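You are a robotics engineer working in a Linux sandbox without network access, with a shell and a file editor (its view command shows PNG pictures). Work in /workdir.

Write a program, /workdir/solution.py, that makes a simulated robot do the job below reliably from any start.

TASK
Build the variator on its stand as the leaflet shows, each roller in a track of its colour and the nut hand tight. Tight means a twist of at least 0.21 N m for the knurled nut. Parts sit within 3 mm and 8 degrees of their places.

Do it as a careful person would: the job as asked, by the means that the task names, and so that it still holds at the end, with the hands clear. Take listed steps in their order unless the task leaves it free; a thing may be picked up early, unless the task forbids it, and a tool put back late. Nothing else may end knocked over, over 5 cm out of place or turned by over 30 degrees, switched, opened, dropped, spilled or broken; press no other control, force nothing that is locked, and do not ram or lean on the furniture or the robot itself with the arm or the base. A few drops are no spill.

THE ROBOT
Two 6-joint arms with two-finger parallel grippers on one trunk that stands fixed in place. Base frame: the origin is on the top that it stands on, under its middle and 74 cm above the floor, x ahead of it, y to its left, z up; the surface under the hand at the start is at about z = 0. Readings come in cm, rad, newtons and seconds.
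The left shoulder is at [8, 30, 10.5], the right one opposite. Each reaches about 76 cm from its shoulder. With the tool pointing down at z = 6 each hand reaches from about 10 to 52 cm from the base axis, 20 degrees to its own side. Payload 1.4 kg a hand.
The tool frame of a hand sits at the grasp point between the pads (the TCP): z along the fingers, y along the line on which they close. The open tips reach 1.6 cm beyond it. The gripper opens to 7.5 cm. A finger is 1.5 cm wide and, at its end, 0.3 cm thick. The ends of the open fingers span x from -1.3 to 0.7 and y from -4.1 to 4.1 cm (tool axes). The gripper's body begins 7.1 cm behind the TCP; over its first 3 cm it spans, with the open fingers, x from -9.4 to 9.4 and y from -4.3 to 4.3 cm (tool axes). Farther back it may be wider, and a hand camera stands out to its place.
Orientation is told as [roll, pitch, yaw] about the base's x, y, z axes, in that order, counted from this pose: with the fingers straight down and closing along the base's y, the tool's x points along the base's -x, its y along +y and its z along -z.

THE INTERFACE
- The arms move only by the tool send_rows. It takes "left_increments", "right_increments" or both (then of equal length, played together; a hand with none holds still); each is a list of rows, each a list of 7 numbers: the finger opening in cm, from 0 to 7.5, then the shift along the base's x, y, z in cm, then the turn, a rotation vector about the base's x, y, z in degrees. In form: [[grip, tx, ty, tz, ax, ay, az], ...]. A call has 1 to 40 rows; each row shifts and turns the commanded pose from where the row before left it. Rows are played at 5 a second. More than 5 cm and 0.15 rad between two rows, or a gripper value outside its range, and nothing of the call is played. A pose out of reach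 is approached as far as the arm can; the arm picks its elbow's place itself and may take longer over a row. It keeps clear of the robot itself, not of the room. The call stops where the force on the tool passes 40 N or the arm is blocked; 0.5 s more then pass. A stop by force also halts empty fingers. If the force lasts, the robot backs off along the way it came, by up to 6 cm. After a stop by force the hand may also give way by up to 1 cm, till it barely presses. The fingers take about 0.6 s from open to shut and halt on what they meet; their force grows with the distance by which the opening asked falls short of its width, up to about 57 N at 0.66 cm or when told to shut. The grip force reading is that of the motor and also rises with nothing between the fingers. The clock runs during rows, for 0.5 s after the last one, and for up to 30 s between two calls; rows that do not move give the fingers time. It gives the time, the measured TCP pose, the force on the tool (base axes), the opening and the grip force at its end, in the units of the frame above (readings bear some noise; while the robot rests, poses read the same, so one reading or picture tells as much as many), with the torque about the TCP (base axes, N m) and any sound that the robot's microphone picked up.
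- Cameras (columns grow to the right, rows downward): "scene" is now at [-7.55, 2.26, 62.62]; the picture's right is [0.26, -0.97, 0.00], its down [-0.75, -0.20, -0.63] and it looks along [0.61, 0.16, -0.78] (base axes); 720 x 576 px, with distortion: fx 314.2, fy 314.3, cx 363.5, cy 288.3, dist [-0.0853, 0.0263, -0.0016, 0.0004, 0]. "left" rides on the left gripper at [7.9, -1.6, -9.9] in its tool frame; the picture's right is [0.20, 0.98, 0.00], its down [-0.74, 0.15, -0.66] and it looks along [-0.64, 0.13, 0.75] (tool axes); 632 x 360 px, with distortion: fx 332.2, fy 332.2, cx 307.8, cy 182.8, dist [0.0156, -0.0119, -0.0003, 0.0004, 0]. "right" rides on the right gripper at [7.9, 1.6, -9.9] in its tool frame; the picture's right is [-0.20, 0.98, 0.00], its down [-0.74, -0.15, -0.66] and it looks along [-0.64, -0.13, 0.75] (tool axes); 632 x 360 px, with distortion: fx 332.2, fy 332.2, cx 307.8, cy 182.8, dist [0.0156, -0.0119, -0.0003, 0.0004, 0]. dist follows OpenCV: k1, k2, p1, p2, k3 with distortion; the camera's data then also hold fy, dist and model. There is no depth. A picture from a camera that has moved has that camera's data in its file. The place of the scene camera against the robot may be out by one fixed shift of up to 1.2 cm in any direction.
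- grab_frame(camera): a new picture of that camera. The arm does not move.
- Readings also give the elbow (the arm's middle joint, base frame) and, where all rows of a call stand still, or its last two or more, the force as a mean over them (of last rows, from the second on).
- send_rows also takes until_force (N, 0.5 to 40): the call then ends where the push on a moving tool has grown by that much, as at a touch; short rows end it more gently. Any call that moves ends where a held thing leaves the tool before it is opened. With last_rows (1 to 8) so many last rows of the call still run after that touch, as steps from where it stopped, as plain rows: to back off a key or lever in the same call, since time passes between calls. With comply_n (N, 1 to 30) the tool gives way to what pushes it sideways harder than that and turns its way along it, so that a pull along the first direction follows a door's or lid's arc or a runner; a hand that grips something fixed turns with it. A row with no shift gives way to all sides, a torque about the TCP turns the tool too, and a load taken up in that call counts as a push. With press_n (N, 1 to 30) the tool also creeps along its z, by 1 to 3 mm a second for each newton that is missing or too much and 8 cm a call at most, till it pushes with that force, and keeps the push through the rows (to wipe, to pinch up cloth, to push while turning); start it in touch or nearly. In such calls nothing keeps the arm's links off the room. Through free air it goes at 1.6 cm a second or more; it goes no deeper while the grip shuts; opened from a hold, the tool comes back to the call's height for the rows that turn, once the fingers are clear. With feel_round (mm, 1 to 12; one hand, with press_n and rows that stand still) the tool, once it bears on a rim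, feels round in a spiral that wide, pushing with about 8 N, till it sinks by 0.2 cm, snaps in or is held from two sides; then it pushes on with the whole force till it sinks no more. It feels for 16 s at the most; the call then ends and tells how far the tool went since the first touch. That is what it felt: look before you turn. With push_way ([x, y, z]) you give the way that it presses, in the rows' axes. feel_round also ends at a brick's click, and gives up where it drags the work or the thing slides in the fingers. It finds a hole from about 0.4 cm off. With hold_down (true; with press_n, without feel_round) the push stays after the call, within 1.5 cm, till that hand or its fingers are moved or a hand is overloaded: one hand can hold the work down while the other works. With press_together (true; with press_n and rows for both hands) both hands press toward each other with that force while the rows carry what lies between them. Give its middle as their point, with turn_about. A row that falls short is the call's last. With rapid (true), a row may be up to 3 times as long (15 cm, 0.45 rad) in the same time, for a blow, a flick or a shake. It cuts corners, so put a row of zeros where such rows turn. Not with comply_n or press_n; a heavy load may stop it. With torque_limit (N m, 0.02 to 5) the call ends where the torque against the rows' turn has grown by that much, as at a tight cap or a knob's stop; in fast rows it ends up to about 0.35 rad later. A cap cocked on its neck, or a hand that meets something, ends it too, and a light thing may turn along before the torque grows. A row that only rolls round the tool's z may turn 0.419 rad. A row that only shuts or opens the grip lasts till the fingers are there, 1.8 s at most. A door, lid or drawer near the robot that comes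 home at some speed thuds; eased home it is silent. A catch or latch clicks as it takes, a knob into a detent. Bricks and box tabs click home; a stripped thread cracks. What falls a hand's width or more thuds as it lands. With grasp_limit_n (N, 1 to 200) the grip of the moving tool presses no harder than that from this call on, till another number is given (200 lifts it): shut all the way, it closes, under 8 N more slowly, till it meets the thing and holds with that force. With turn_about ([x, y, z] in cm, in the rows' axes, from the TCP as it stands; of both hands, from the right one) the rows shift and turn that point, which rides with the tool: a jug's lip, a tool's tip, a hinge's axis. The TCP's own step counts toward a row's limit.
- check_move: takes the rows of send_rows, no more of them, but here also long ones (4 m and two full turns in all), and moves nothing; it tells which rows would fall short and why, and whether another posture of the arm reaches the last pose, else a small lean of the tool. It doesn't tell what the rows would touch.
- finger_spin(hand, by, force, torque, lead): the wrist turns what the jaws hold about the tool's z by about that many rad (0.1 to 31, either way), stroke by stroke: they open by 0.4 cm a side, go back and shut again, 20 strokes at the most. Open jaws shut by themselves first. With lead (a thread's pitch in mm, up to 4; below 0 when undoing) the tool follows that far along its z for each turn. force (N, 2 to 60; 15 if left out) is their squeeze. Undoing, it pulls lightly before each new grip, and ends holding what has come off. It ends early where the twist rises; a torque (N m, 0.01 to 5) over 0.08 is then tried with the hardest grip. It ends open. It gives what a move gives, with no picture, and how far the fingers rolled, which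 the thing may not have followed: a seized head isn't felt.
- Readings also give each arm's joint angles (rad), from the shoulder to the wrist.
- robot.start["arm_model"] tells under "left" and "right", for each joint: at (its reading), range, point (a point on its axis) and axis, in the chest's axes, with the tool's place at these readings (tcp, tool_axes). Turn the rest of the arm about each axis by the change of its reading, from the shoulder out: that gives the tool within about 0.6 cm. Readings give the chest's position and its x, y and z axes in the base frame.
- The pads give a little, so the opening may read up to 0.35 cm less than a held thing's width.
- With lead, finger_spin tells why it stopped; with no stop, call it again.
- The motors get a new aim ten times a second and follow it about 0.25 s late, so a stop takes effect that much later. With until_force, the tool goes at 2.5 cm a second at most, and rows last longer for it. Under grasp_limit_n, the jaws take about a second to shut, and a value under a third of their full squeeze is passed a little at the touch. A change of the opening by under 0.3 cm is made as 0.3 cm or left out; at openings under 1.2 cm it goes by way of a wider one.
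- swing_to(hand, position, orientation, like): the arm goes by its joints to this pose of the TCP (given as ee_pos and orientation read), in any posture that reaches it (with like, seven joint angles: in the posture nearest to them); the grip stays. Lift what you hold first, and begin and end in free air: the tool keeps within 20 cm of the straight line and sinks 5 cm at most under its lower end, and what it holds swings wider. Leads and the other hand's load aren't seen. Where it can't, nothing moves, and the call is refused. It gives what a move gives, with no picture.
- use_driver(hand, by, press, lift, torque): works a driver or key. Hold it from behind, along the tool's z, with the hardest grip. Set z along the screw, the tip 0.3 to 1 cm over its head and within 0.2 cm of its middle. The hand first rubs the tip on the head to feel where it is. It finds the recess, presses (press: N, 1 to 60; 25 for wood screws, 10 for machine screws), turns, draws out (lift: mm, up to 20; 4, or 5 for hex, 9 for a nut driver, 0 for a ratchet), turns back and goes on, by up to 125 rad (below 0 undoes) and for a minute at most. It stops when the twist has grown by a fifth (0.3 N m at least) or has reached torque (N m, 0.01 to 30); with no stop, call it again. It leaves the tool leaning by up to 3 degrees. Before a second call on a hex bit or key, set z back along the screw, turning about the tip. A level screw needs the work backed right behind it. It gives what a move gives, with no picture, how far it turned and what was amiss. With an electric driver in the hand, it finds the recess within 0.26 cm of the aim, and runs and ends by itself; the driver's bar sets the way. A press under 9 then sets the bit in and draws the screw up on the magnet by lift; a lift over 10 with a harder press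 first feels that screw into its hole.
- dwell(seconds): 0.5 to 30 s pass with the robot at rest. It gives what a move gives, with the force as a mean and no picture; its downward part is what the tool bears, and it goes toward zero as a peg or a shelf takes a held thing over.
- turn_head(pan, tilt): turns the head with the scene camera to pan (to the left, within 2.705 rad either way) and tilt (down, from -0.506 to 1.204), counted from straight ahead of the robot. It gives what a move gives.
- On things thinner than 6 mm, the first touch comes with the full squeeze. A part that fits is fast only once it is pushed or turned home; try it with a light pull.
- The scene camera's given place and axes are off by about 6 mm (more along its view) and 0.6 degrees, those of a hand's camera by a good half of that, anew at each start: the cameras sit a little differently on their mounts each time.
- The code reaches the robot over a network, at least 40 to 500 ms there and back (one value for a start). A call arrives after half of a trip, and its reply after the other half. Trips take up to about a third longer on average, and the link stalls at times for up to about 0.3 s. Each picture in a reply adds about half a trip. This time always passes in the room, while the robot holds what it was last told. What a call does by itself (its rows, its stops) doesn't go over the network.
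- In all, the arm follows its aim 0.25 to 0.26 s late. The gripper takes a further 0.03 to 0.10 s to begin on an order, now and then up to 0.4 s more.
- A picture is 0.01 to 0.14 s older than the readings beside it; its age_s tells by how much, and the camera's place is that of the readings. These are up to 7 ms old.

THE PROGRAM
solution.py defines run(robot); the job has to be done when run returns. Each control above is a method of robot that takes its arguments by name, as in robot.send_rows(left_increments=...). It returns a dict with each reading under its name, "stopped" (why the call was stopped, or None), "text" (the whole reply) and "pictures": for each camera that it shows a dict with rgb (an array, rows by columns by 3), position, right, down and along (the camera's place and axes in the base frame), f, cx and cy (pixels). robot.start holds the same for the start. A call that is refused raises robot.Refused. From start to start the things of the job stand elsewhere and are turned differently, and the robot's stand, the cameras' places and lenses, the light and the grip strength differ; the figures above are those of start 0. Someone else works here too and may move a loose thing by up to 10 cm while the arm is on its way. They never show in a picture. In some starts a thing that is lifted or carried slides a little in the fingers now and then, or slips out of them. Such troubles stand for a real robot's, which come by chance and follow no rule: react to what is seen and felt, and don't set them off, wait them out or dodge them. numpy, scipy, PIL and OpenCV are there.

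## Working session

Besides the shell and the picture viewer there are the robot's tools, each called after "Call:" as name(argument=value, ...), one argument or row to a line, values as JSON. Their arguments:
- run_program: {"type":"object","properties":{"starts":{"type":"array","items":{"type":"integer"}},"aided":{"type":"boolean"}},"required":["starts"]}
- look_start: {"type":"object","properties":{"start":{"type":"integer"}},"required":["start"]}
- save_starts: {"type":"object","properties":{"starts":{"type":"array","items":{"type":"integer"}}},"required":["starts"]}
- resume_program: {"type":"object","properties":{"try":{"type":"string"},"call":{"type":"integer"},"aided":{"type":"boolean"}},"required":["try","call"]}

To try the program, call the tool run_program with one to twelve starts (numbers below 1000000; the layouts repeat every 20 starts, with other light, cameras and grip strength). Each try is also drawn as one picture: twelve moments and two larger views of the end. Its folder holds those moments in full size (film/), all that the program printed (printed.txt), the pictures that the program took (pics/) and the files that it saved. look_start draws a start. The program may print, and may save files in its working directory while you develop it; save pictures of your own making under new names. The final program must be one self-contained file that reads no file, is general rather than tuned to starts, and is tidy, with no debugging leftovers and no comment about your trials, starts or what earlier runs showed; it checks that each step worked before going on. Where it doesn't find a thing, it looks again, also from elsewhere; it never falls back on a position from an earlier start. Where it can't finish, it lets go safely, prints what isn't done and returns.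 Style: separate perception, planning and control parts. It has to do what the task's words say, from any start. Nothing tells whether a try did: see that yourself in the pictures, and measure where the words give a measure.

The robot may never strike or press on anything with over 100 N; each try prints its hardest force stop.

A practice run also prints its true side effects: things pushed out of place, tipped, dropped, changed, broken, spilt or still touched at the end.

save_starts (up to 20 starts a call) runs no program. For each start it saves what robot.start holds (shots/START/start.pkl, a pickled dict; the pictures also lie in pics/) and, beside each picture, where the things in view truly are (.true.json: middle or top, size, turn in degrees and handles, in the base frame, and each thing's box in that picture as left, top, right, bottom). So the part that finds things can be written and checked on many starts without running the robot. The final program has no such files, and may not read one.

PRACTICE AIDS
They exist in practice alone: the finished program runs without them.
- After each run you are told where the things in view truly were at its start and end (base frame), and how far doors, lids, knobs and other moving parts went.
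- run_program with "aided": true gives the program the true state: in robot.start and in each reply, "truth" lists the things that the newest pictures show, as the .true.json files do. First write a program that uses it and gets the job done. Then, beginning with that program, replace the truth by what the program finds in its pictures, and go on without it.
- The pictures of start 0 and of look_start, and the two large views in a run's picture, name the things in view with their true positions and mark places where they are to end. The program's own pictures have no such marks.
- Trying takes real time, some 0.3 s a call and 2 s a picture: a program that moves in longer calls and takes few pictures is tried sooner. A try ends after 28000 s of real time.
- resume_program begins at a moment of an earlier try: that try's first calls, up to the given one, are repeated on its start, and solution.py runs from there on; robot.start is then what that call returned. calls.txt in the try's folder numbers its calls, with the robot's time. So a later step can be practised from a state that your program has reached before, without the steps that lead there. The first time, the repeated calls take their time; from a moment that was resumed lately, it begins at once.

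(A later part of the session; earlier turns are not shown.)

View /workdir/tmp/m.png

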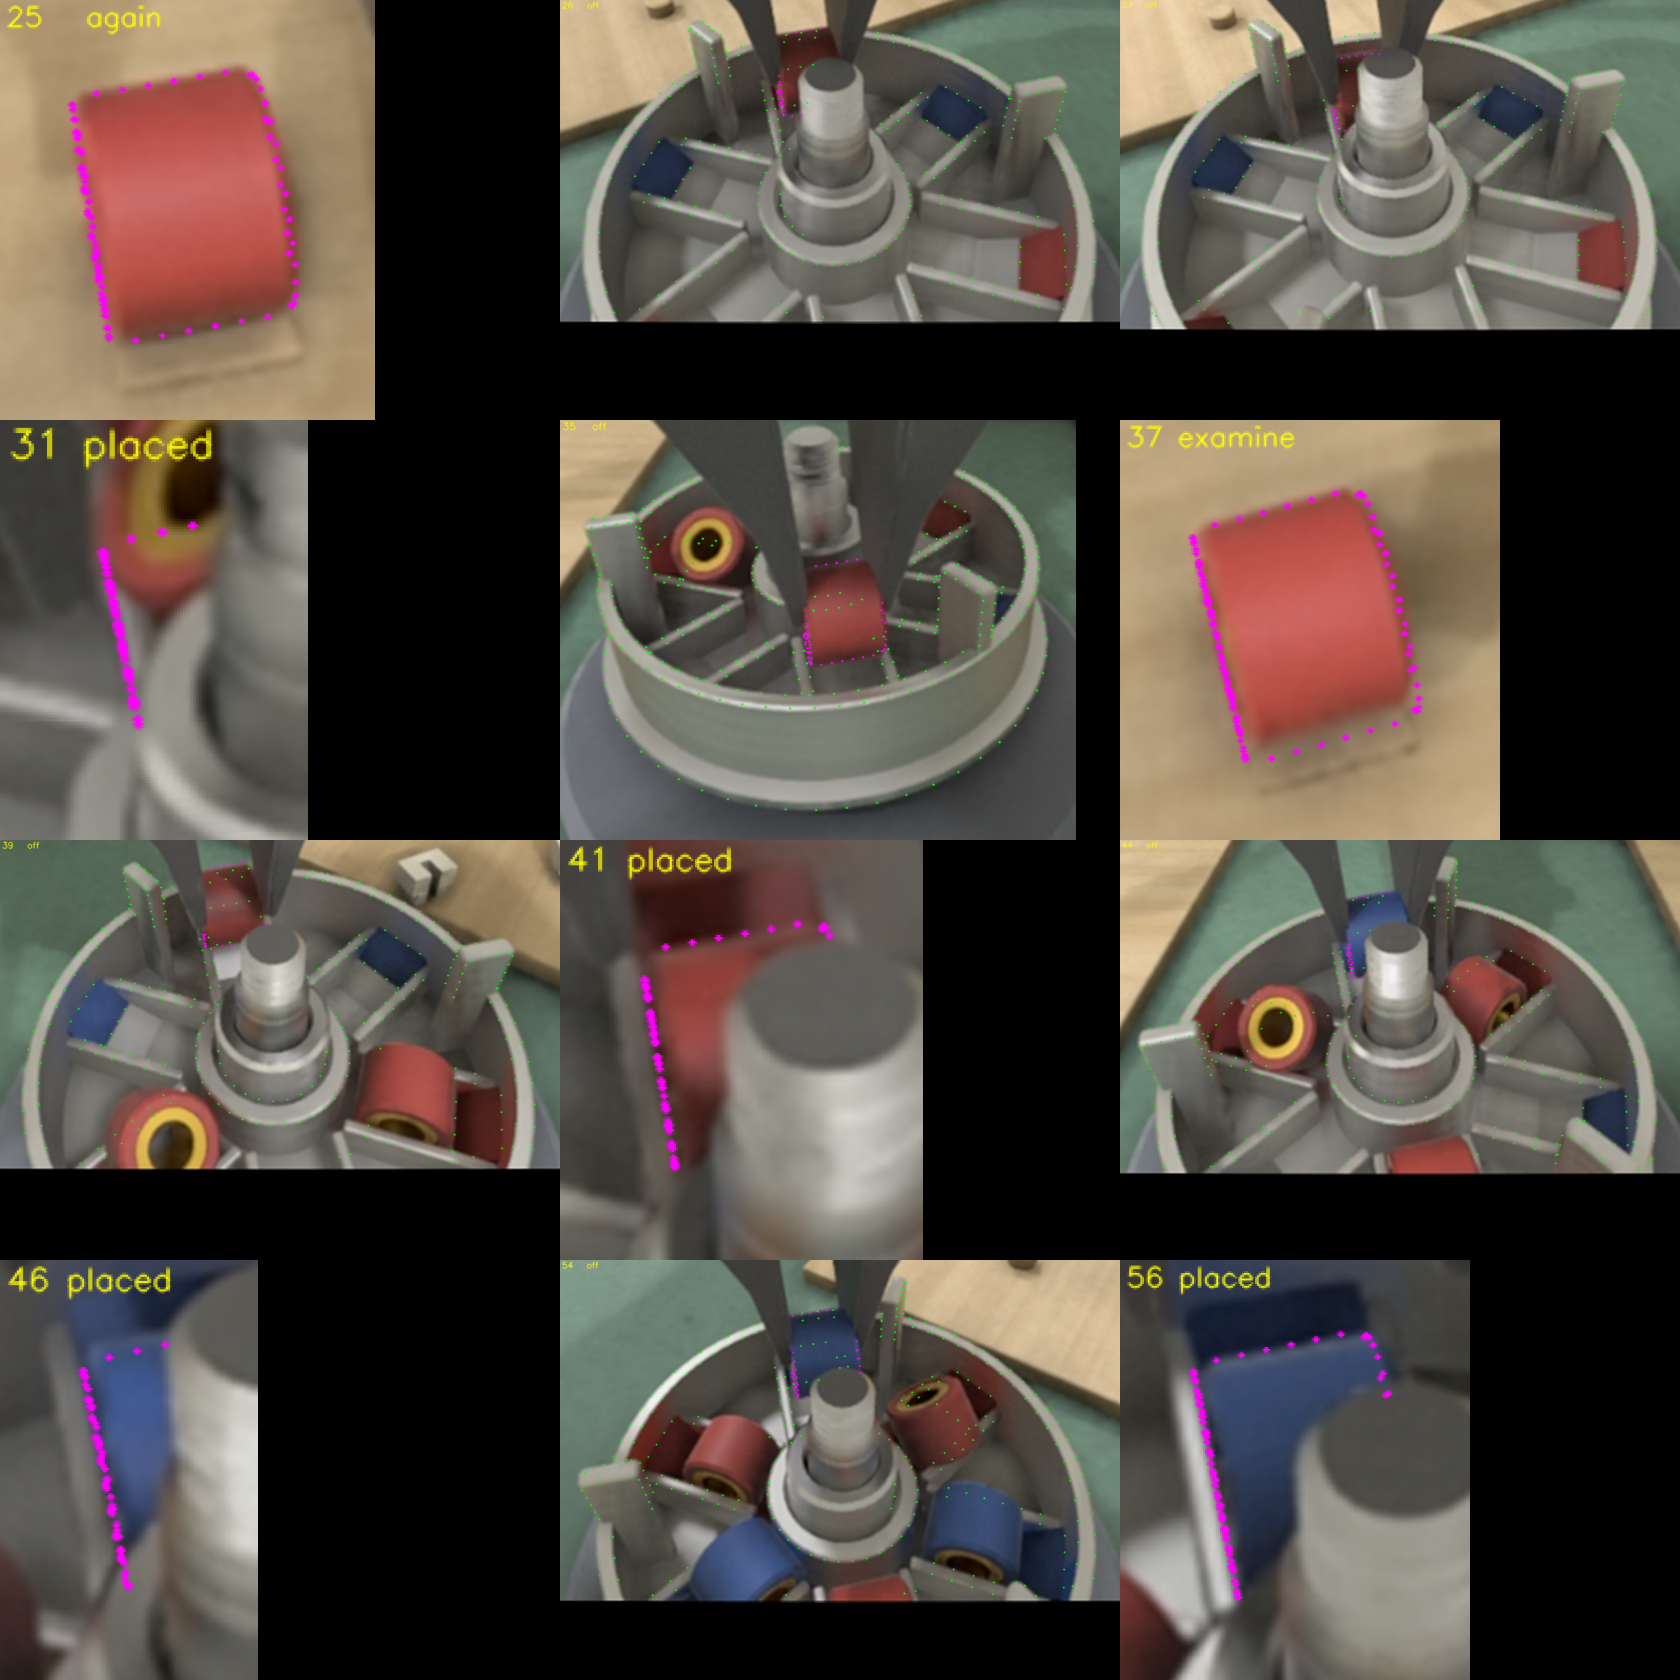

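```bash
cd /workdir/dev; ls -la . src; wc -l src/*.py; cat build.py harness.py
```

```text
.:
total 132
drwxr-xr-x 3 agent agent 4096 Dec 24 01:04 .
drwxr-xr-x 8 agent agent 4096 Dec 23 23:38 ..
-rw-r--r-- 1 agent agent 1996 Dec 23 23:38 base0.py
-rw-r--r-- 1 agent agent  475 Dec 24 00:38 build.py
-rw-r--r-- 1 agent agent  579 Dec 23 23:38 e1.py
-rw-r--r-- 1 agent agent 1967 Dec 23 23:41 e2.py
-rw-r--r-- 1 agent agent 2216 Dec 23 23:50 e3.py
-rw-r--r-- 1 agent agent  498 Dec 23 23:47 f1.py
-rw-r--r-- 1 agent agent  587 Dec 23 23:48 f2.py
-rw-r--r-- 1 agent agent  891 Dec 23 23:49 f3.py
-rw-r--r-- 1 agent agent  841 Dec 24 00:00 f4.py
-rw-r--r-- 1 agent agent 1164 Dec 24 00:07 f5.py
-rw-r--r-- 1 agent agent  764 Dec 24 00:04 g1.py
-rw-r--r-- 1 agent agent 1318 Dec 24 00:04 g2.py
-rw-r--r-- 1 agent agent 3940 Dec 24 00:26 g3.py
-rw-r--r-- 1 agent agent 1587 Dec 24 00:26 g4.py
-rw-r--r-- 1 agent agent 2046 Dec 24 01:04 harness.py
-rw-r--r-- 1 agent agent 2361 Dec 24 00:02 k2.py
-rw-r--r-- 1 agent agent 1436 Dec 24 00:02 k3.py
-rw-r--r-- 1 agent agent 1079 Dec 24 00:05 k4.py
-rw-r--r-- 1 agent agent 1543 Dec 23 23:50 kin1.py
-rw-r--r-- 1 agent agent 1081 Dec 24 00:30 lib.py
-rw-r--r-- 1 agent agent 4872 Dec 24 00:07 models0.py
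-rw-r--r-- 1 agent agent  839 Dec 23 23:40 mont.py
-rw-r--r-- 1 agent agent  760 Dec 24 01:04 replay.py
drwxr-xr-x 2 agent agent 4096 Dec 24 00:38 src
-rw-r--r-- 1 agent agent  726 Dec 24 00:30 t1.py
-rw-r--r-- 1 agent agent  380 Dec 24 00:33 t2.py
-rw-r--r-- 1 agent agent 1482 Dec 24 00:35 t3.py
-rw-r--r-- 1 agent agent  667 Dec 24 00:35 truthpose.py
-rw-r--r-- 1 agent agent 7063 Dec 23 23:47 vis0.py

src:
total 80
drwxr-xr-x 2 agent agent  4096 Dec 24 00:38 .
drwxr-xr-x 3 agent agent  4096 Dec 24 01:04 ..
-rw-r--r-- 1 agent agent  2362 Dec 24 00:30 a_geometry.py
-rw-r--r-- 1 agent agent 11588 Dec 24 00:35 b_shapes.py
-rw-r--r-- 1 agent agent  8386 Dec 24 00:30 c_fitting.py
-rw-r--r-- 1 agent agent  3224 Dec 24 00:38 d_sighting.py
-rw-r--r-- 1 agent agent   702 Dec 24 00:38 e_survey.py
-rw-r--r-- 1 agent agent  5255 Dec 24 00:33 f_armmodel.py
-rw-r--r-- 1 agent agent  6914 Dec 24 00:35 g_planning.py
-rw-r--r-- 1 agent agent  4846 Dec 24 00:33 h_arm.py
-rw-r--r-- 1 agent agent 11483 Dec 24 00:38 i_job.py
   85 src/a_geometry.py
  243 src/b_shapes.py
  161 src/c_fitting.py
   64 src/d_sighting.py
   20 src/e_survey.py
   93 src/f_armmodel.py
  149 src/g_planning.py
  101 src/h_arm.py
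  243 src/i_job.py
 1159 total
import glob,sys,re
src=''.join(open(f).read() for f in sorted(glob.glob('/workdir/dev/src/*.py')))
if sys.argv[1:]==['final']:
    src=''.join(l for l in src.splitlines(True) if not l.rstrip().endswith('# DEBUG'))
else:
    res=(sys.argv[1],int(sys.argv[2])) if len(sys.argv)>2 else None
    src+=open('/workdir/dev/harness.py').read()+f'\nRESUME = {res!r}\n'
open('/workdir/solution.py','w').write(src);compile(src,'solution.py','exec');print(len(src.splitlines()),'lines')


# ---------------- development harness
import pickle, os, time, traceback, sys
np.set_printoptions(precision=2, suppress=True, linewidth=220)
_LOG = []; _SHOW = []; _ROBOT = [None]


def note(*a, show=None):
    r = _ROBOT[0]
    print(f"[{len(_LOG)}]", *[round(float(x), 2) if isinstance(x, (float, np.floating)) else x for x in a], *([f'#{len(_SHOW)}'] if show else []))
    if show is not None:
        _SHOW.append((a[0], show[0], list(show[0].screens), show[1]) if OFFLINE else None)


class Logged:
    def __init__(self, robot, past):
        self._r = robot; self._past = past; self.Refused = getattr(robot, 'Refused', RuntimeError)
        self.start = past[0] if past else robot.start
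        _LOG.append(self.start)

    def __getattr__(self, name):
        def call(**kw):
            k = len(_LOG)
            if k < len(self._past):
                n, _, r = self._past[k]
                if n != name: raise EOFError(f'replay differs at {k}: {n} vs {name}')
            elif self._r is None: raise EOFError('end of log')
            else: r = getattr(self._r, name)(**kw)
            _LOG.append((name, kw, r))
            if r.get('stopped'): print('   STOPPED', k, r['stopped'])
            extra = [x for x in r if not x.startswith(('left_', 'right_', 'chest', 'head pan', 'left joints', 'right joints')) and x not in ('stopped', 'text', 'time', 'pictures', 'truth') and r[x]]
            if extra: print('   EXTRA', k, {x: r[x] for x in extra})
            return r
        return call


_real_run = run
OFFLINE = False


def run(robot):
    past = []
    if RESUME and robot.start.get('time', 1) != 0.0:
        past = pickle.load(open(f'/workdir/runs/{RESUME[0]}/log.pkl', 'rb'))[:RESUME[1] + 1]
    t = time.time(); c = time.process_time()
    try:
        _real_run(Logged(robot, past))
    except Exception:
        traceback.print_exc(file=sys.stdout)
    finally:
        pickle.dump(_LOG, open('log.pkl', 'wb'))
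        print('real', round(time.time() - t), 'cpu', round(time.process_time() - c), 'calls', len(_LOG))
```

```bash
cd /workdir/dev; cat src/a_geometry.py src/b_shapes.py
```

```text
"""Builds the variator on its stand in the order of the leaflet.

Lengths are in cm, angles in rad. A pose is a 4 x 4 matrix. The file has five parts:
geometry, the shapes of the things, perception, planning and control; the job itself is last.
"""
from dataclasses import dataclass, field
from itertools import product

import cv2
import numpy as np
from numpy import pi, radians
from numpy.linalg import inv, norm
from scipy.optimize import least_squares
from scipy.spatial import ConvexHull
from scipy.spatial.transform import Rotation

SIDES = ("left", "right")


class Trouble(Exception):
    """A step cannot be finished."""


# ======================================================================================
# Geometry
# ======================================================================================

UP = np.array([0.0, 0.0, 1.0])


def pose_of(turn=np.eye(3), at=(0, 0, 0)):
    pose = np.eye(4)
    pose[:3, :3], pose[:3, 3] = turn, at
    return pose


def shift(*at):
    return pose_of(at=np.hstack(at))


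def turn(*vector):
    return pose_of(Rotation.from_rotvec(np.hstack(vector)).as_matrix())


def spin(angle):
    return turn(0, 0, angle)


def apply(pose, points):
    return np.asarray(points) @ pose[:3, :3].T + pose[:3, 3]


def moved(pose, step, about=(0, 0, 0)):
    """The pose shifted by step[:3] and turned by step[3:] about its own point `about`."""
    pivot = apply(pose, about)
    return shift(pivot + step[:3]) @ turn(step[3:]) @ shift(-pivot) @ pose


def step_between(start, end, about=(0, 0, 0)):
    """The step for which moved(start, step, about) is `end`."""
    rotation = Rotation.from_matrix(end[:3, :3] @ start[:3, :3].T).as_rotvec()
    return np.r_[apply(end, about) - apply(start, about), rotation]


def heading(vector):
    return np.arctan2(vector[1], vector[0])


def wrap(angle, period=2 * pi):
    return (angle + period / 2) % period - period / 2


def tilt_of(pose):
    return np.arccos(np.clip(pose[2, 2], -1, 1))


def angles(count, period=2 * pi):
    return np.arange(count) * period / count


def grid(reach, step, axes=np.eye(3)[:2]):
    """Shifts that cover a disc in the plane of the two axes."""
    line = np.arange(-round(reach / step), round(reach / step) + 1) * step
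    flat = np.array(list(product(line, line)))
    return flat[norm(flat, axis=1) <= reach + step / 2] @ axes


# ======================================================================================
# Shapes of the parts and of the gripper
# ======================================================================================

SKIN = 0.03  # solids are this much smaller than their edges, which so stay in sight


def arc(radius, z, spacing, start=0.0, end=2 * pi):
    """Points and tangents along a level arc."""
    count = max(2, round(radius * (end - start) / spacing))
    a = start + (np.arange(count) + 0.5) / count * (end - start)
    return np.c_[radius * np.cos(a), radius * np.sin(a), z + 0 * a, -np.sin(a), np.cos(a), 0 * a]


def chain(corners, spacing):
    """Points and tangents along straight edges."""
    rows = []
    corners = np.array(corners, float)
    for a, b in zip(corners, corners[1:]):
        count = max(1, round(norm(b - a) / spacing))
        rows += [np.r_[a + (k + 0.5) / count * (b - a), (b - a) / norm(b - a)] for k in range(count)]
    return np.array(rows)


def mirrored(*edges):
    edges = np.vstack(edges)
    return np.vstack([edges, edges * [1, -1, 1, 1, -1, 1]])


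def turned(rotation, edges):
    return np.c_[apply(rotation, edges[:, :3]), apply(rotation, edges[:, 3:])]


def repeated(edges, count, start=0.0):
    return np.vstack([turned(spin(start + a), edges) for a in angles(count)])


def sector(points, count, start=0.0):
    """Distance along and beside the nearest of `count` spokes."""
    x, y = points[..., 0], points[..., 1]
    a = wrap(np.arctan2(y, x) - start, 2 * pi / count)
    radius = np.hypot(x, y)
    return radius * np.cos(a), np.abs(radius * np.sin(a))


def within(values, low, high):
    return (values > low + SKIN) & (values < high - SKIN)


def tube(points, inner, outer, bottom, top):
    radius = np.hypot(points[..., 0], points[..., 1])
    return within(radius, inner, outer) & within(points[..., 2], bottom, top)


class Shape:
    """A part as sharp edges, round walls (radius, bottom, top) and a test for its inside.

    These three are given with the round walls about z; `frame` turns them into the part's axes.
    """

    def __init__(self, edges, walls, solid, frame=np.eye(4)):
        self.edges, self.walls, self.solid, self.frame = np.vstack(edges), walls, solid, frame
        rings = [arc(radius, z, 0.3) for radius, bottom, top in walls for z in np.arange(top, bottom, -0.4)]
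        self.cloud = apply(frame, np.vstack([self.edges] + rings)[:, :3])
        self.middle = np.array([0, 0, (self.cloud[:, 2].min() + self.cloud[:, 2].max()) / 2])
        self.radius = norm(self.cloud - self.middle, axis=1).max()

    def outline(self, eye):
        """The edges together with the outlines of the round walls as seen from `eye`."""
        eye = apply(self.frame.T, eye)
        rows = [self.edges]
        for (radius, bottom, top), side in product(self.walls, (1, -1)):
            a = heading(eye) + side * np.arccos(min(radius / (norm(eye[:2]) + 1e-9), 1))
            x, y = radius * np.cos(a), radius * np.sin(a)
            rows.append(chain([(x, y, bottom), (x, y, top)], 0.2))
        return turned(self.frame, np.vstack(rows))

    def hides(self, points, eye):
        """Which of the points lie behind this shape."""
        ways = eye - points
        ways /= norm(ways, axis=1)[:, None]
        nearest = np.einsum("ij,ij->i", self.middle - points, ways)
        half = self.radius ** 2 - norm(self.middle - points, axis=1) ** 2 + nearest ** 2
        met = np.flatnonzero(half > 0)
        first = np.maximum(nearest[met] - np.sqrt(half[met]), 0.15)
        along = first[:, None] + np.arange(0, 2 * self.radius, 0.09)
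        hidden = np.zeros(len(points), bool)
        hidden[met] = self.solid(apply(self.frame.T, points[met, None] + along[..., None] * ways[met, None])).any(1)
        return hidden


def stand_shape():
    def solid(p):
        return (tube(p, -1, 7.5, 0, 1.7) | tube(p, -1, 7.1, 0, 2.14) | tube(p, -1, 1.83, 0, 3.0)
                | tube(p, -1, 0.72, 0, 8.2) | tube(p, -1, 0.58, 0, 9.15))
    edges = [arc(7.5, 1.7, 0.55), arc(7.1, 2.14, 0.55), arc(1.83, 3.0, 0.25), arc(0.49, 9.25, 0.15)]
    return Shape(edges, [(0.72, 3.1, 8.0), (0.61, 8.4, 9.1)], solid)


def bush_shape():
    edges = [arc(1.14, 4.0, 0.2), arc(0.78, 3.95, 0.2), arc(1.19, 0.03, 0.2)]
    return Shape(edges, [(1.2, 0.1, 3.9)], lambda p: tube(p, 0.78, 1.19, 0, 3.95))


def pulley_shape():
    """Ribs at 0, 120 and 240 degrees; tracks at 30 degrees and every 60 from there."""
    def solid(p):
        along, beside = sector(p, 3)
        out, across = sector(p, 6, pi / 6)
        return (tube(p, 1.2, 5.62, 0.6, 1.04) | tube(p, 4.89, 5.2, 0.6, 3.44) | tube(p, 1.2, 1.7, 0, 2.76)
                | within(along, 4.05, 5.11) & within(beside, -1, 0.19) & within(p[..., 2], 1, 4.9)
                | within(out, 1.6, 4.9) & within(across, 0.8, 1.04) & within(p[..., 2], 1, 2.21))
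    rib = mirrored(chain([(4.05, 0.19, 3.5), (4.05, 0.19, 4.9), (5.11, 0.19, 4.9), (5.11, 0.19, 3.5)], 0.28))
    track = mirrored(chain([(2.1, 0.8, 2.21), (4.6, 0.8, 2.21)], 0.4),
                     chain([(2.1, 1.04, 2.21), (4.6, 1.04, 2.21)], 0.4),
                     chain([(4.12, 0, 1.66), (4.12, 0.75, 1.66)], 0.4),
                     chain([(4.87, 0, 2.43), (4.87, 0.75, 2.43)], 0.4))
    edges = [arc(5.64, 1.04, 0.6), arc(5.2, 3.44, 0.45), arc(4.89, 3.44, 0.45), arc(1.7, 2.76, 0.3),
             arc(1.2, 2.76, 0.3), repeated(rib, 3), repeated(track, 6, pi / 6)]
    return Shape(edges, [], solid)


def plate_shape():
    """Notches at 0, 120 and 240 degrees, each in a level land between the sloping ramps."""
    def solid(p):
        along, beside = sector(p, 3)
        ramp = np.interp(np.hypot(along, beside), [1.8, 4.65], [1.6, 0.34])
        top = np.maximum(ramp, 1.6 - 2.2 * np.maximum(beside - 1.05, 0))
        notch = (along > 3.44) & (beside < 0.7)
        return tube(p, 0.735, 1.38, 1.4, 2.6) | tube(p, 0.735, 4.58, top - 0.35, top) & ~notch
    notch = mirrored(chain([(3.48, 0, 1.61), (3.48, 0.66, 1.61), (4.55, 0.66, 1.61)], 0.17))
    rim = arc(4.65, 0.34, 0.25, 0.42, 2 * pi / 3 - 0.42)
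    edges = [arc(1.38, 2.6, 0.22), arc(0.735, 2.55, 0.18), arc(1.38, 1.61, 0.28),
             repeated(notch, 3), repeated(rim, 3)]
    return Shape(edges, [(1.38, 1.75, 2.55)], solid)


def roller_shape():
    """Its axis is y, and its origin its middle."""
    edges = [arc(r, z, 0.2) for r in (0.95, 0.73, 0.436) for z in (-0.75, 0.75)]
    return Shape(edges, [(1.0, -0.65, 0.65)], lambda p: tube(p, -1, 0.97, -0.75, 0.75), turn(pi / 2, 0, 0))


def slide_shape():
    """A head on a narrower stem; the slot opens toward +x."""
    def solid(p):
        x, y, z = p[..., 0], np.abs(p[..., 1]), p[..., 2]
        body = within(y, -1, 0.64) & within(z, 0, 1.5) | within(y, -1, 0.95) & within(z, 0.62, 1.5)
        return within(x, -0.6, 0.6) & body & ~((y < 0.232 + SKIN) & (x > -0.175 - SKIN))
    edges = [chain([(-0.6, 0, z), (-0.6, y, z), (0.6, y, z), (0.6, 0.232, z), (-0.175, 0.232, z),
                    (-0.175, 0, z)], 0.18) for y, z in ((0.95, 1.5), (0.64, 0))]
    edges += [chain([(x, 0.95, 1.5), (x, 0.95, 0.62), (x, 0.64, 0.62), (x, 0.64, 0)], 0.18) for x in (-0.6, 0.6)]
    edges += [chain([(-0.6, 0.95, 0.62), (0.6, 0.95, 0.62)], 0.18), chain([(0.6, 0.232, 0), (0.6, 0.232, 1.5)], 0.18)]
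    return Shape([mirrored(*edges)], [], solid)


def nut_shape():
    edges = [arc(1.55, 1.5, 0.22), arc(0.63, 1.47, 0.16), arc(1.57, 0.3, 0.22)]
    return Shape(edges, [(1.6, 0.4, 1.4)], lambda p: tube(p, 0.63, 1.57, 0.3, 1.47))


STAND, BUSH, PULLEY, PLATE = stand_shape(), bush_shape(), pulley_shape(), plate_shape()
ROLLER, SLIDE, NUT = roller_shape(), slide_shape(), nut_shape()

FINGERTIP = np.array([0, 0, 1.55])
FINGER_BACK = [(0.55, 0.01, 1.5), (0.55, 0.28, 1.5), (0.56, 0.75, -1.2), (0.56, 2.38, -5.08)]
FINGER_BLADE = [(0.55, 0.01, 1.5), (-0.58, 0.03, 1.55), (-1.83, 0.03, 0.12), (-3.23, 0.13, -1.4), (-5.2, 0.26, -3.6)]
# Sections through a finger: z, the far x (the near one is 0.58), the inner and the outer y.
FINGER_SECTIONS = [(1.55, -0.6, 0, 0.28), (-1.2, -3.1, 0.1, 0.75), (-5.1, -6.7, 0.3, 2.4), (-7.1, -8.6, 0.3, 2.7)]
PALM = np.array(list(product((-9.4, 9.4), (-4.4, 4.4), (-7.1, -16))), float)


class Gripper:
    """The fingers at one opening and the body behind them, as convex pieces in the tool frame."""

    def __init__(self, opening):
        self.opening = opening
        rings = [np.array([(x, y + opening / 2, z) for x in (far, 0.58) for y in (inner, outer)])
                 for z, far, inner, outer in FINGER_SECTIONS]
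        pieces = [np.vstack(pair) * [1, side, 1] for pair in zip(rings, rings[1:]) for side in (1, -1)] + [PALM]
        self.corners = np.vstack(pieces)
        self.faces = [np.unique(ConvexHull(p).equations.round(4), axis=0) for p in pieces]

    def clearance(self, points):
        """Roughly the least distance to the points; below 0 where one is inside."""
        return min(((points @ f[:, :3].T + f[:, 3]).max(1).min(initial=9) for f in self.faces))

    def hides(self, points, eye, margin=0.06):
        hidden = np.zeros(len(points), bool)
        ways = eye - points
        points = points + 0.25 * ways / norm(ways, axis=1)[:, None]
        for faces in self.faces[:-1]:
            here = points @ faces[:, :3].T + faces[:, 3] - margin
            there = faces[:, :3] @ eye + faces[:, 3] - margin
            cut = here / (here - there + 1e-12)
            enter = np.where(here > 0, np.where(there > 0, 2, cut), 0).max(1)
            hidden |= enter < np.where(there > 0, cut, 1).min(1)
        return hidden

    def outline(self, eye):
        rows = []
        for side in (1, -1):
            edges = [chain(FINGER_BACK[:2], 0.09), chain(FINGER_BACK[1:], 0.2)]
            if self.opening / 2 - side * eye[1] > 0.6:
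                edges.append(chain(FINGER_BLADE, 0.28))
            rows.append((np.vstack(edges) + [0, self.opening / 2, 0, 0, 0, 0]) * [1, side, 1, 1, side, 1])
        return np.vstack(rows)


@dataclass(eq=False)
class Kind:
    """How a kind of part may lie about and how it is held. Upright, its z points up."""
    name: str
    shape: Shape
    width: float  # between the fingers
    floor: float  # the height on the part down to which the fingers reach
    headings: np.ndarray  # of the gripper in the part's frame; at 0 it closes along y
    attitudes: list  # the ways in which it may be found lying


def tilted(tilts, count):
    return [spin(a) @ turn(0, radians(tilt), 0) @ spin(-a) for tilt in tilts for a in angles(count)]


def attitudes(rests, yaws):
    return [spin(a) @ rest for rest in rests for a in yaws]


LEVEL = [np.eye(4)]
ON_EACH_FACE = LEVEL + tilted([90], 4) + [turn(pi, 0, 0)]
KINDS = {kind.name: kind for kind in (
    Kind("bush", BUSH, 2.4, 2.0, angles(12), LEVEL + tilted([90], 24) + tilted([180], 1)),
    Kind("pulley", PULLEY, 3.4, 2.05, angles(6) + pi / 3,
         [t @ spin(a) for t in LEVEL + tilted([7], 6) + tilted([14], 10) for a in angles(12, 2 * pi / 3)]),
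    Kind("red roller", ROLLER, 1.5, 0.25, angles(2), attitudes(LEVEL, angles(12, pi)) + [turn(pi / 2, 0, 0)]),
    Kind("blue roller", ROLLER, 1.5, 0.25, angles(2), attitudes(LEVEL, angles(12, pi)) + [turn(pi / 2, 0, 0)]),
    Kind("ramp plate", PLATE, 2.76, 1.75, angles(12),
         [t @ spin(a) for t in LEVEL + tilted([9], 8) for a in angles(12, 2 * pi / 3)]),
    Kind("slide piece", SLIDE, 1.9, 0.75, angles(2), attitudes(ON_EACH_FACE, angles(24))),
    Kind("nut", NUT, 3.2, 0.45, angles(12), LEVEL + tilted([15, 30, 45], 10) + tilted([90], 24)),
)}
```

```bash
cd /workdir/dev; cat src/c_fitting.py src/d_sighting.py src/e_survey.py
```

```text
# ======================================================================================
# Perception: fitting a shape to the edges in pictures
# ======================================================================================

WAYS = 8  # edge directions that the coarse search tells apart


class Picture:
    """An undistorted picture with its camera's pose and what stands in the way of the view."""

    def __init__(self, data):
        self.focal = np.array([data["f"], data.get("fy", data["f"])], float)
        self.centre = np.array([data["cx"], data["cy"]], float)
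        lens = np.array([[self.focal[0], 0, self.centre[0]], [0, self.focal[1], self.centre[1]], [0, 0, 1]])
        self.rgb = cv2.undistort(np.ascontiguousarray(data["rgb"]), lens, np.array(data.get("dist", [0] * 5), float))
        axes = Rotation.from_matrix(np.c_[data["right"], data["down"], data["along"]]).as_matrix()
        self.pose = pose_of(axes, data["position"])
        self.screens = []  # (shape, pose) of the things that may hide a part
        log = np.log(cv2.GaussianBlur(self.rgb.astype(np.float32), (0, 0), 0.6) + 20)
        red, green, blue = cv2.split(log)
        channels = cv2.merge([log.mean(2), 2 * (red - green), 0.75 * (red + green) - 1.5 * blue])
        self.slopes = [cv2.Scharr(channels, -1, *way, scale=1 / 32) for way in ((1, 0), (0, 1))]

    def project(self, points):
        local = apply(inv(self.pose), points)
        return local[..., :2] / np.maximum(local[..., 2:], 0.1) * self.focal + self.centre

    def shows(self, pixels, border=3):
        size = np.array(self.rgb.shape[1::-1])
        return ((pixels >= border) & (pixels < size - 1 - border)).all(-1)

    def on_level(self, pixels, height):
        """Where the rays through the pixels meet the level plane at this height."""
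        flat = (np.asarray(pixels) - self.centre) / self.focal
        rays = np.concatenate([flat, np.ones_like(flat[..., :1])], -1) @ self.pose[:3, :3].T
        return self.pose[:3, 3] + rays * (height - self.pose[2, 3]) / np.minimum(rays[..., 2:], -1e-3)

    def sample(self, image, pixels):
        pixels = np.asarray(pixels, np.float32)
        return cv2.remap(image, pixels[..., 0], pixels[..., 1], cv2.INTER_LINEAR)

    @staticmethod
    def _contrast(slopes, normals):
        across = ((slopes[0] * normals[..., :1] + slopes[1] * normals[..., 1:]) ** 2).sum(-1)
        strength = np.sqrt(across) * (across / ((slopes[0] ** 2 + slopes[1] ** 2).sum(-1) + 1e-9)) ** 2
        return strength / (strength + 0.04)

    def contrast(self, pixels, normals):
        """From 0 to 1: how clear an edge with this normal is at these pixels."""
        return self._contrast([self.sample(s, pixels) for s in self.slopes], normals)

    def contrast_maps(self, slack):
        """For each edge direction, the best contrast within `slack` pixels, less what is usual there."""
        disc = cv2.getStructuringElement(cv2.MORPH_ELLIPSE, (2 * slack + 1,) * 2)
        maps = [cv2.dilate(self._contrast(self.slopes, np.float32([np.cos(a), np.sin(a)])), disc)
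                for a in angles(WAYS, pi)]
        return np.array([m - 0.5 * cv2.GaussianBlur(m, (0, 0), 4 * slack + 2) for m in maps])

    def edges_of(self, shape, pose):
        """The shape's edge points that are in sight, with their pixels and normals."""
        eye = self.pose[:3, 3]
        edges = shape.outline(apply(inv(pose), eye))
        points = apply(pose, edges[:, :3])
        pixels = self.project(points)
        ways = self.project(apply(pose, edges[:, :3] + 0.01 * edges[:, 3:])) - pixels
        keep = np.flatnonzero(self.shows(pixels))
        for screen, place in self.screens + [(shape, pose)] * isinstance(shape, Shape):
            keep = keep[~screen.hides(apply(inv(place), points[keep]), apply(inv(place), eye))]
        normals = np.c_[-ways[:, 1], ways[:, 0]] / (norm(ways, axis=1)[:, None] + 1e-12)
        return points[keep], pixels[keep], normals[keep]

    def match(self, pixels, normals, window):
        """The distance to the likeliest edge along each normal, and that edge's contrast."""
        offsets = np.arange(-window, window + 0.01, 0.2)
        profile = self.contrast(pixels[:, None] + offsets[:, None] * normals[:, None], normals[:, None])
        peaks = np.zeros_like(profile)
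        peaks[:, 1:-1] = (profile[:, 1:-1] >= profile[:, :-2]) & (profile[:, 1:-1] > profile[:, 2:])
        best = (profile * peaks * np.exp(-(offsets / window) ** 2)).argmax(1)
        return offsets[best], (profile * peaks)[np.arange(len(best)), best]


@dataclass
class Fit:
    pose: np.ndarray
    score: float


def spread(across, height, tilt, yaw, axes=np.eye(3)):
    """Weights for a step away from an expected pose, given how far it may be off (cm, degrees)."""
    return spread_by_axis([across, across, height], [tilt, tilt, yaw], axes)


def spread_by_axis(shifts, turns, axes):
    root = np.diag(1 / np.r_[shifts, radians(turns)]) @ np.kron(np.eye(2), axes.T)
    return root.T @ root


def support(pictures, shape, pose):
    """From 0 to 1: how well the pictures bear out the shape at this pose."""
    total, count = 0.0, 8
    for picture in pictures:
        _, pixels, normals = picture.edges_of(shape, pose)
        if len(pixels):
            distance, contrast = picture.match(pixels, normals, 2)
            total, count = total + (contrast * np.exp(-(distance / 1.3) ** 2)).sum(), count + len(pixels)
    return total / count


def refine(pictures, shape, pose, weights, expected=None, windows=(4, 3, 2, 2)):
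    """Moves the shape till its edges lie on those of the pictures; `weights` tie it to `expected`."""
    expected = pose if expected is None else expected
    middle = getattr(shape, "middle", np.zeros(3))
    for window in windows:
        rows = []
        for picture in pictures:
            points, pixels, normals = picture.edges_of(shape, pose)
            if len(points):
                local = apply(inv(picture.pose), points)
                slope = normals * picture.focal / local[:, 2:]
                slope = np.c_[slope, -(slope * local[:, :2]).sum(1) / local[:, 2]] @ picture.pose[:3, :3].T
                rows.append(np.c_[slope, np.cross(points - apply(pose, middle), slope),
                                  np.c_[picture.match(pixels, normals, window)]])
        if not rows:
            return Fit(pose, 0.0)
        rows = np.vstack(rows)
        jacobian, distance, contrast = rows[:, :6], rows[:, 6], rows[:, 7]
        pull, step = weights @ step_between(pose, expected, middle), np.zeros(6)
        for _ in range(5):
            trust = contrast / (1 + ((distance - jacobian @ step) * 4 / window) ** 2)
            step = np.linalg.solve(jacobian.T * trust @ jacobian + weights, jacobian.T @ (trust * distance) + pull)
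        pose = moved(pose, step, middle)
    return Fit(pose, support(pictures, shape, pose))


def search(pictures, shape, guesses, shifts, step, weights, keep=6):
    """Tries each guess at each shift (`step` cm apart), refines the best and returns them, best first."""
    picture = pictures[-1]
    scale = picture.focal[0] / norm(guesses[0][:3, 3] - picture.pose[:3, 3])
    slack = max(1, round(0.5 * step * scale))
    maps = picture.contrast_maps(slack)
    maps[:, [0, -1]] = maps[:, :, [0, -1]] = 0
    last = np.array(picture.rgb.shape[1::-1]) - 1
    local_shifts = np.float32(shifts @ picture.pose[:3, :3])
    found = []
    for guess in guesses:
        points, _, normals = picture.edges_of(shape, guess)
        if len(points) < 8:
            continue
        every = len(points) // 160 + 1
        local = np.float32(apply(inv(picture.pose), points[::every])) + local_shifts[:, None]
        u, v = (np.clip(local[..., k] / local[..., 2] * np.float32(picture.focal[k]) + np.float32(picture.centre[k] + 0.5),
                        0, last[k]).astype(np.int32) for k in (0, 1))
        way = np.round(heading(normals[::every].T) / pi * WAYS).astype(int) % WAYS
        scores = maps[way, v, u].sum(1) / (len(way) + 8)
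        found.append(Fit(shift(shifts[scores.argmax()]) @ guess, scores.max()))
    found.sort(key=lambda fit: -fit.score)
    windows = (2 * slack + 2, slack + 2, 3, 2, 2)
    fits = [refine(pictures, shape, fit.pose, weights, windows=windows) for fit in found[:keep]]
    return sorted(fits, key=lambda fit: -fit.score) or [Fit(guesses[0], 0.0)]


# ======================================================================================
# Perception: what the hand cameras show
# ======================================================================================

def sight_fingers(pictures, mount):
    """The camera's true pose in the tool frame, from the outlines of the fingers."""
    for picture in pictures:
        picture.pose, picture.screens = mount, []
    shifts = np.vstack([grid(1.0, 0.1, mount[:3, :2].T) + depth * mount[:3, 2] for depth in np.arange(-1.5, 1.6, 0.3)])
    fit = search(pictures, pictures[-1].gripper, [np.eye(4)], shifts, 0.1, spread(0.4, 0.4, 0.2, 0.2))[0]
    return Fit(inv(fit.pose) @ mount, fit.score)


def sight_stand(picture, expected, reach):
    """The stand in one picture, whose own pose may be off by up to `reach`."""
    guesses = [expected @ t for t in LEVEL + (tilted([4], 6) if reach > 1 else [])]
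    shifts = np.vstack([grid(reach, reach / 8) + height * UP for height in np.linspace(-reach, reach, 5) * 0.7])
    return search([picture], STAND, guesses, shifts, reach / 8, spread(3, 3, 6, 1), keep=4)[0]


def upright(kind, pose):
    """Of the poses that look the same, the one with z most nearly up."""
    if kind.shape is ROLLER:
        return pose @ turn(0, np.arctan2(pose[2, 0], pose[2, 2]), 0)
    if kind.shape is BUSH and pose[2, 2] < 0:
        return pose @ shift(BUSH.middle) @ turn(pi, 0, 0) @ shift(-BUSH.middle)
    return pose


def sight_loose(pictures, kind, place, reach=2.0):
    """A loose part whose middle is near `place`, however it lies."""
    shape = kind.shape
    guesses = [shift(place) @ attitude @ shift(-shape.middle) for attitude in kind.attitudes]
    step = 0.3 if shape.radius > 3 else 0.15
    fit = search(pictures, shape, guesses, grid(reach, step), step, spread(1.5, 0.8, 6, 15), keep=12)[0]
    return Fit(upright(kind, fit.pose), fit.score)


def sight_again(pictures, shape, expected, weights, reach=0.5):
    """A thing that should be within `reach` of where it was seen before."""
    found = search(pictures, shape, [expected], grid(reach, 0.1), 0.1, weights)[0]
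    return max(found, refine(pictures, shape, expected, weights), key=lambda fit: fit.score)


def sight_held(picture, shape, grip):
    """The pose in the tool frame of the part between the fingers; it may have slid or swung."""
    tool = picture.tool
    expected, axes = tool @ grip, tool[:3, :3]
    weights = spread_by_axis([0.2, 0.03, 0.15], [0.7, 5, 1], axes)
    stayed = refine([picture], shape, expected, weights)
    pads = apply(inv(grip), FINGERTIP - [0, 0, 0.4])
    swings = [0] if shape is ROLLER else radians(range(-32, 33, 8))
    guesses = [moved(expected, np.r_[0, 0, 0, swing * axes[:, 1]], pads) for swing in swings]
    slid = search([picture], shape, guesses, grid(1.0, 0.1, axes.T[[0, 2]]), 0.1, weights, keep=4)[0]
    fit = slid if slid.score > stayed.score + 0.04 else stayed
    return Fit(inv(tool) @ fit.pose, fit.score)


def centred(held, planned, middle):
    """Where a part that lay at `held` in the tool frame ends up once the fingers have shut on it."""
    step = step_between(planned, held, middle)
    return moved(planned, step * [1, 0, 1, 0, 1, 0], middle)


@dataclass(eq=False)
class Thing:
    """A loose part as seen from afar; `place` is its middle."""
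    kind: Kind
    place: np.ndarray

    @property
    def cloud(self):
        shape = self.kind.shape
        return shape.cloud[::3] - shape.middle + self.place


def survey(robot):
    names = {'steel bush': 'bush', 'pulley face': 'pulley', 'knurled nut': 'nut'}
    truth = robot.grab_frame(camera="scene")["truth"]
    stand = next(shift(*t["centre"][:2], 0) for t in truth if t["name"] == "variator stand")
    return stand, [Thing(KINDS[names.get(t["name"], t["name"])], np.array(t["centre"]) + [0.4, -0.4, 0.2]) for t in truth
                   if names.get(t["name"], t["name"]) in KINDS]
```

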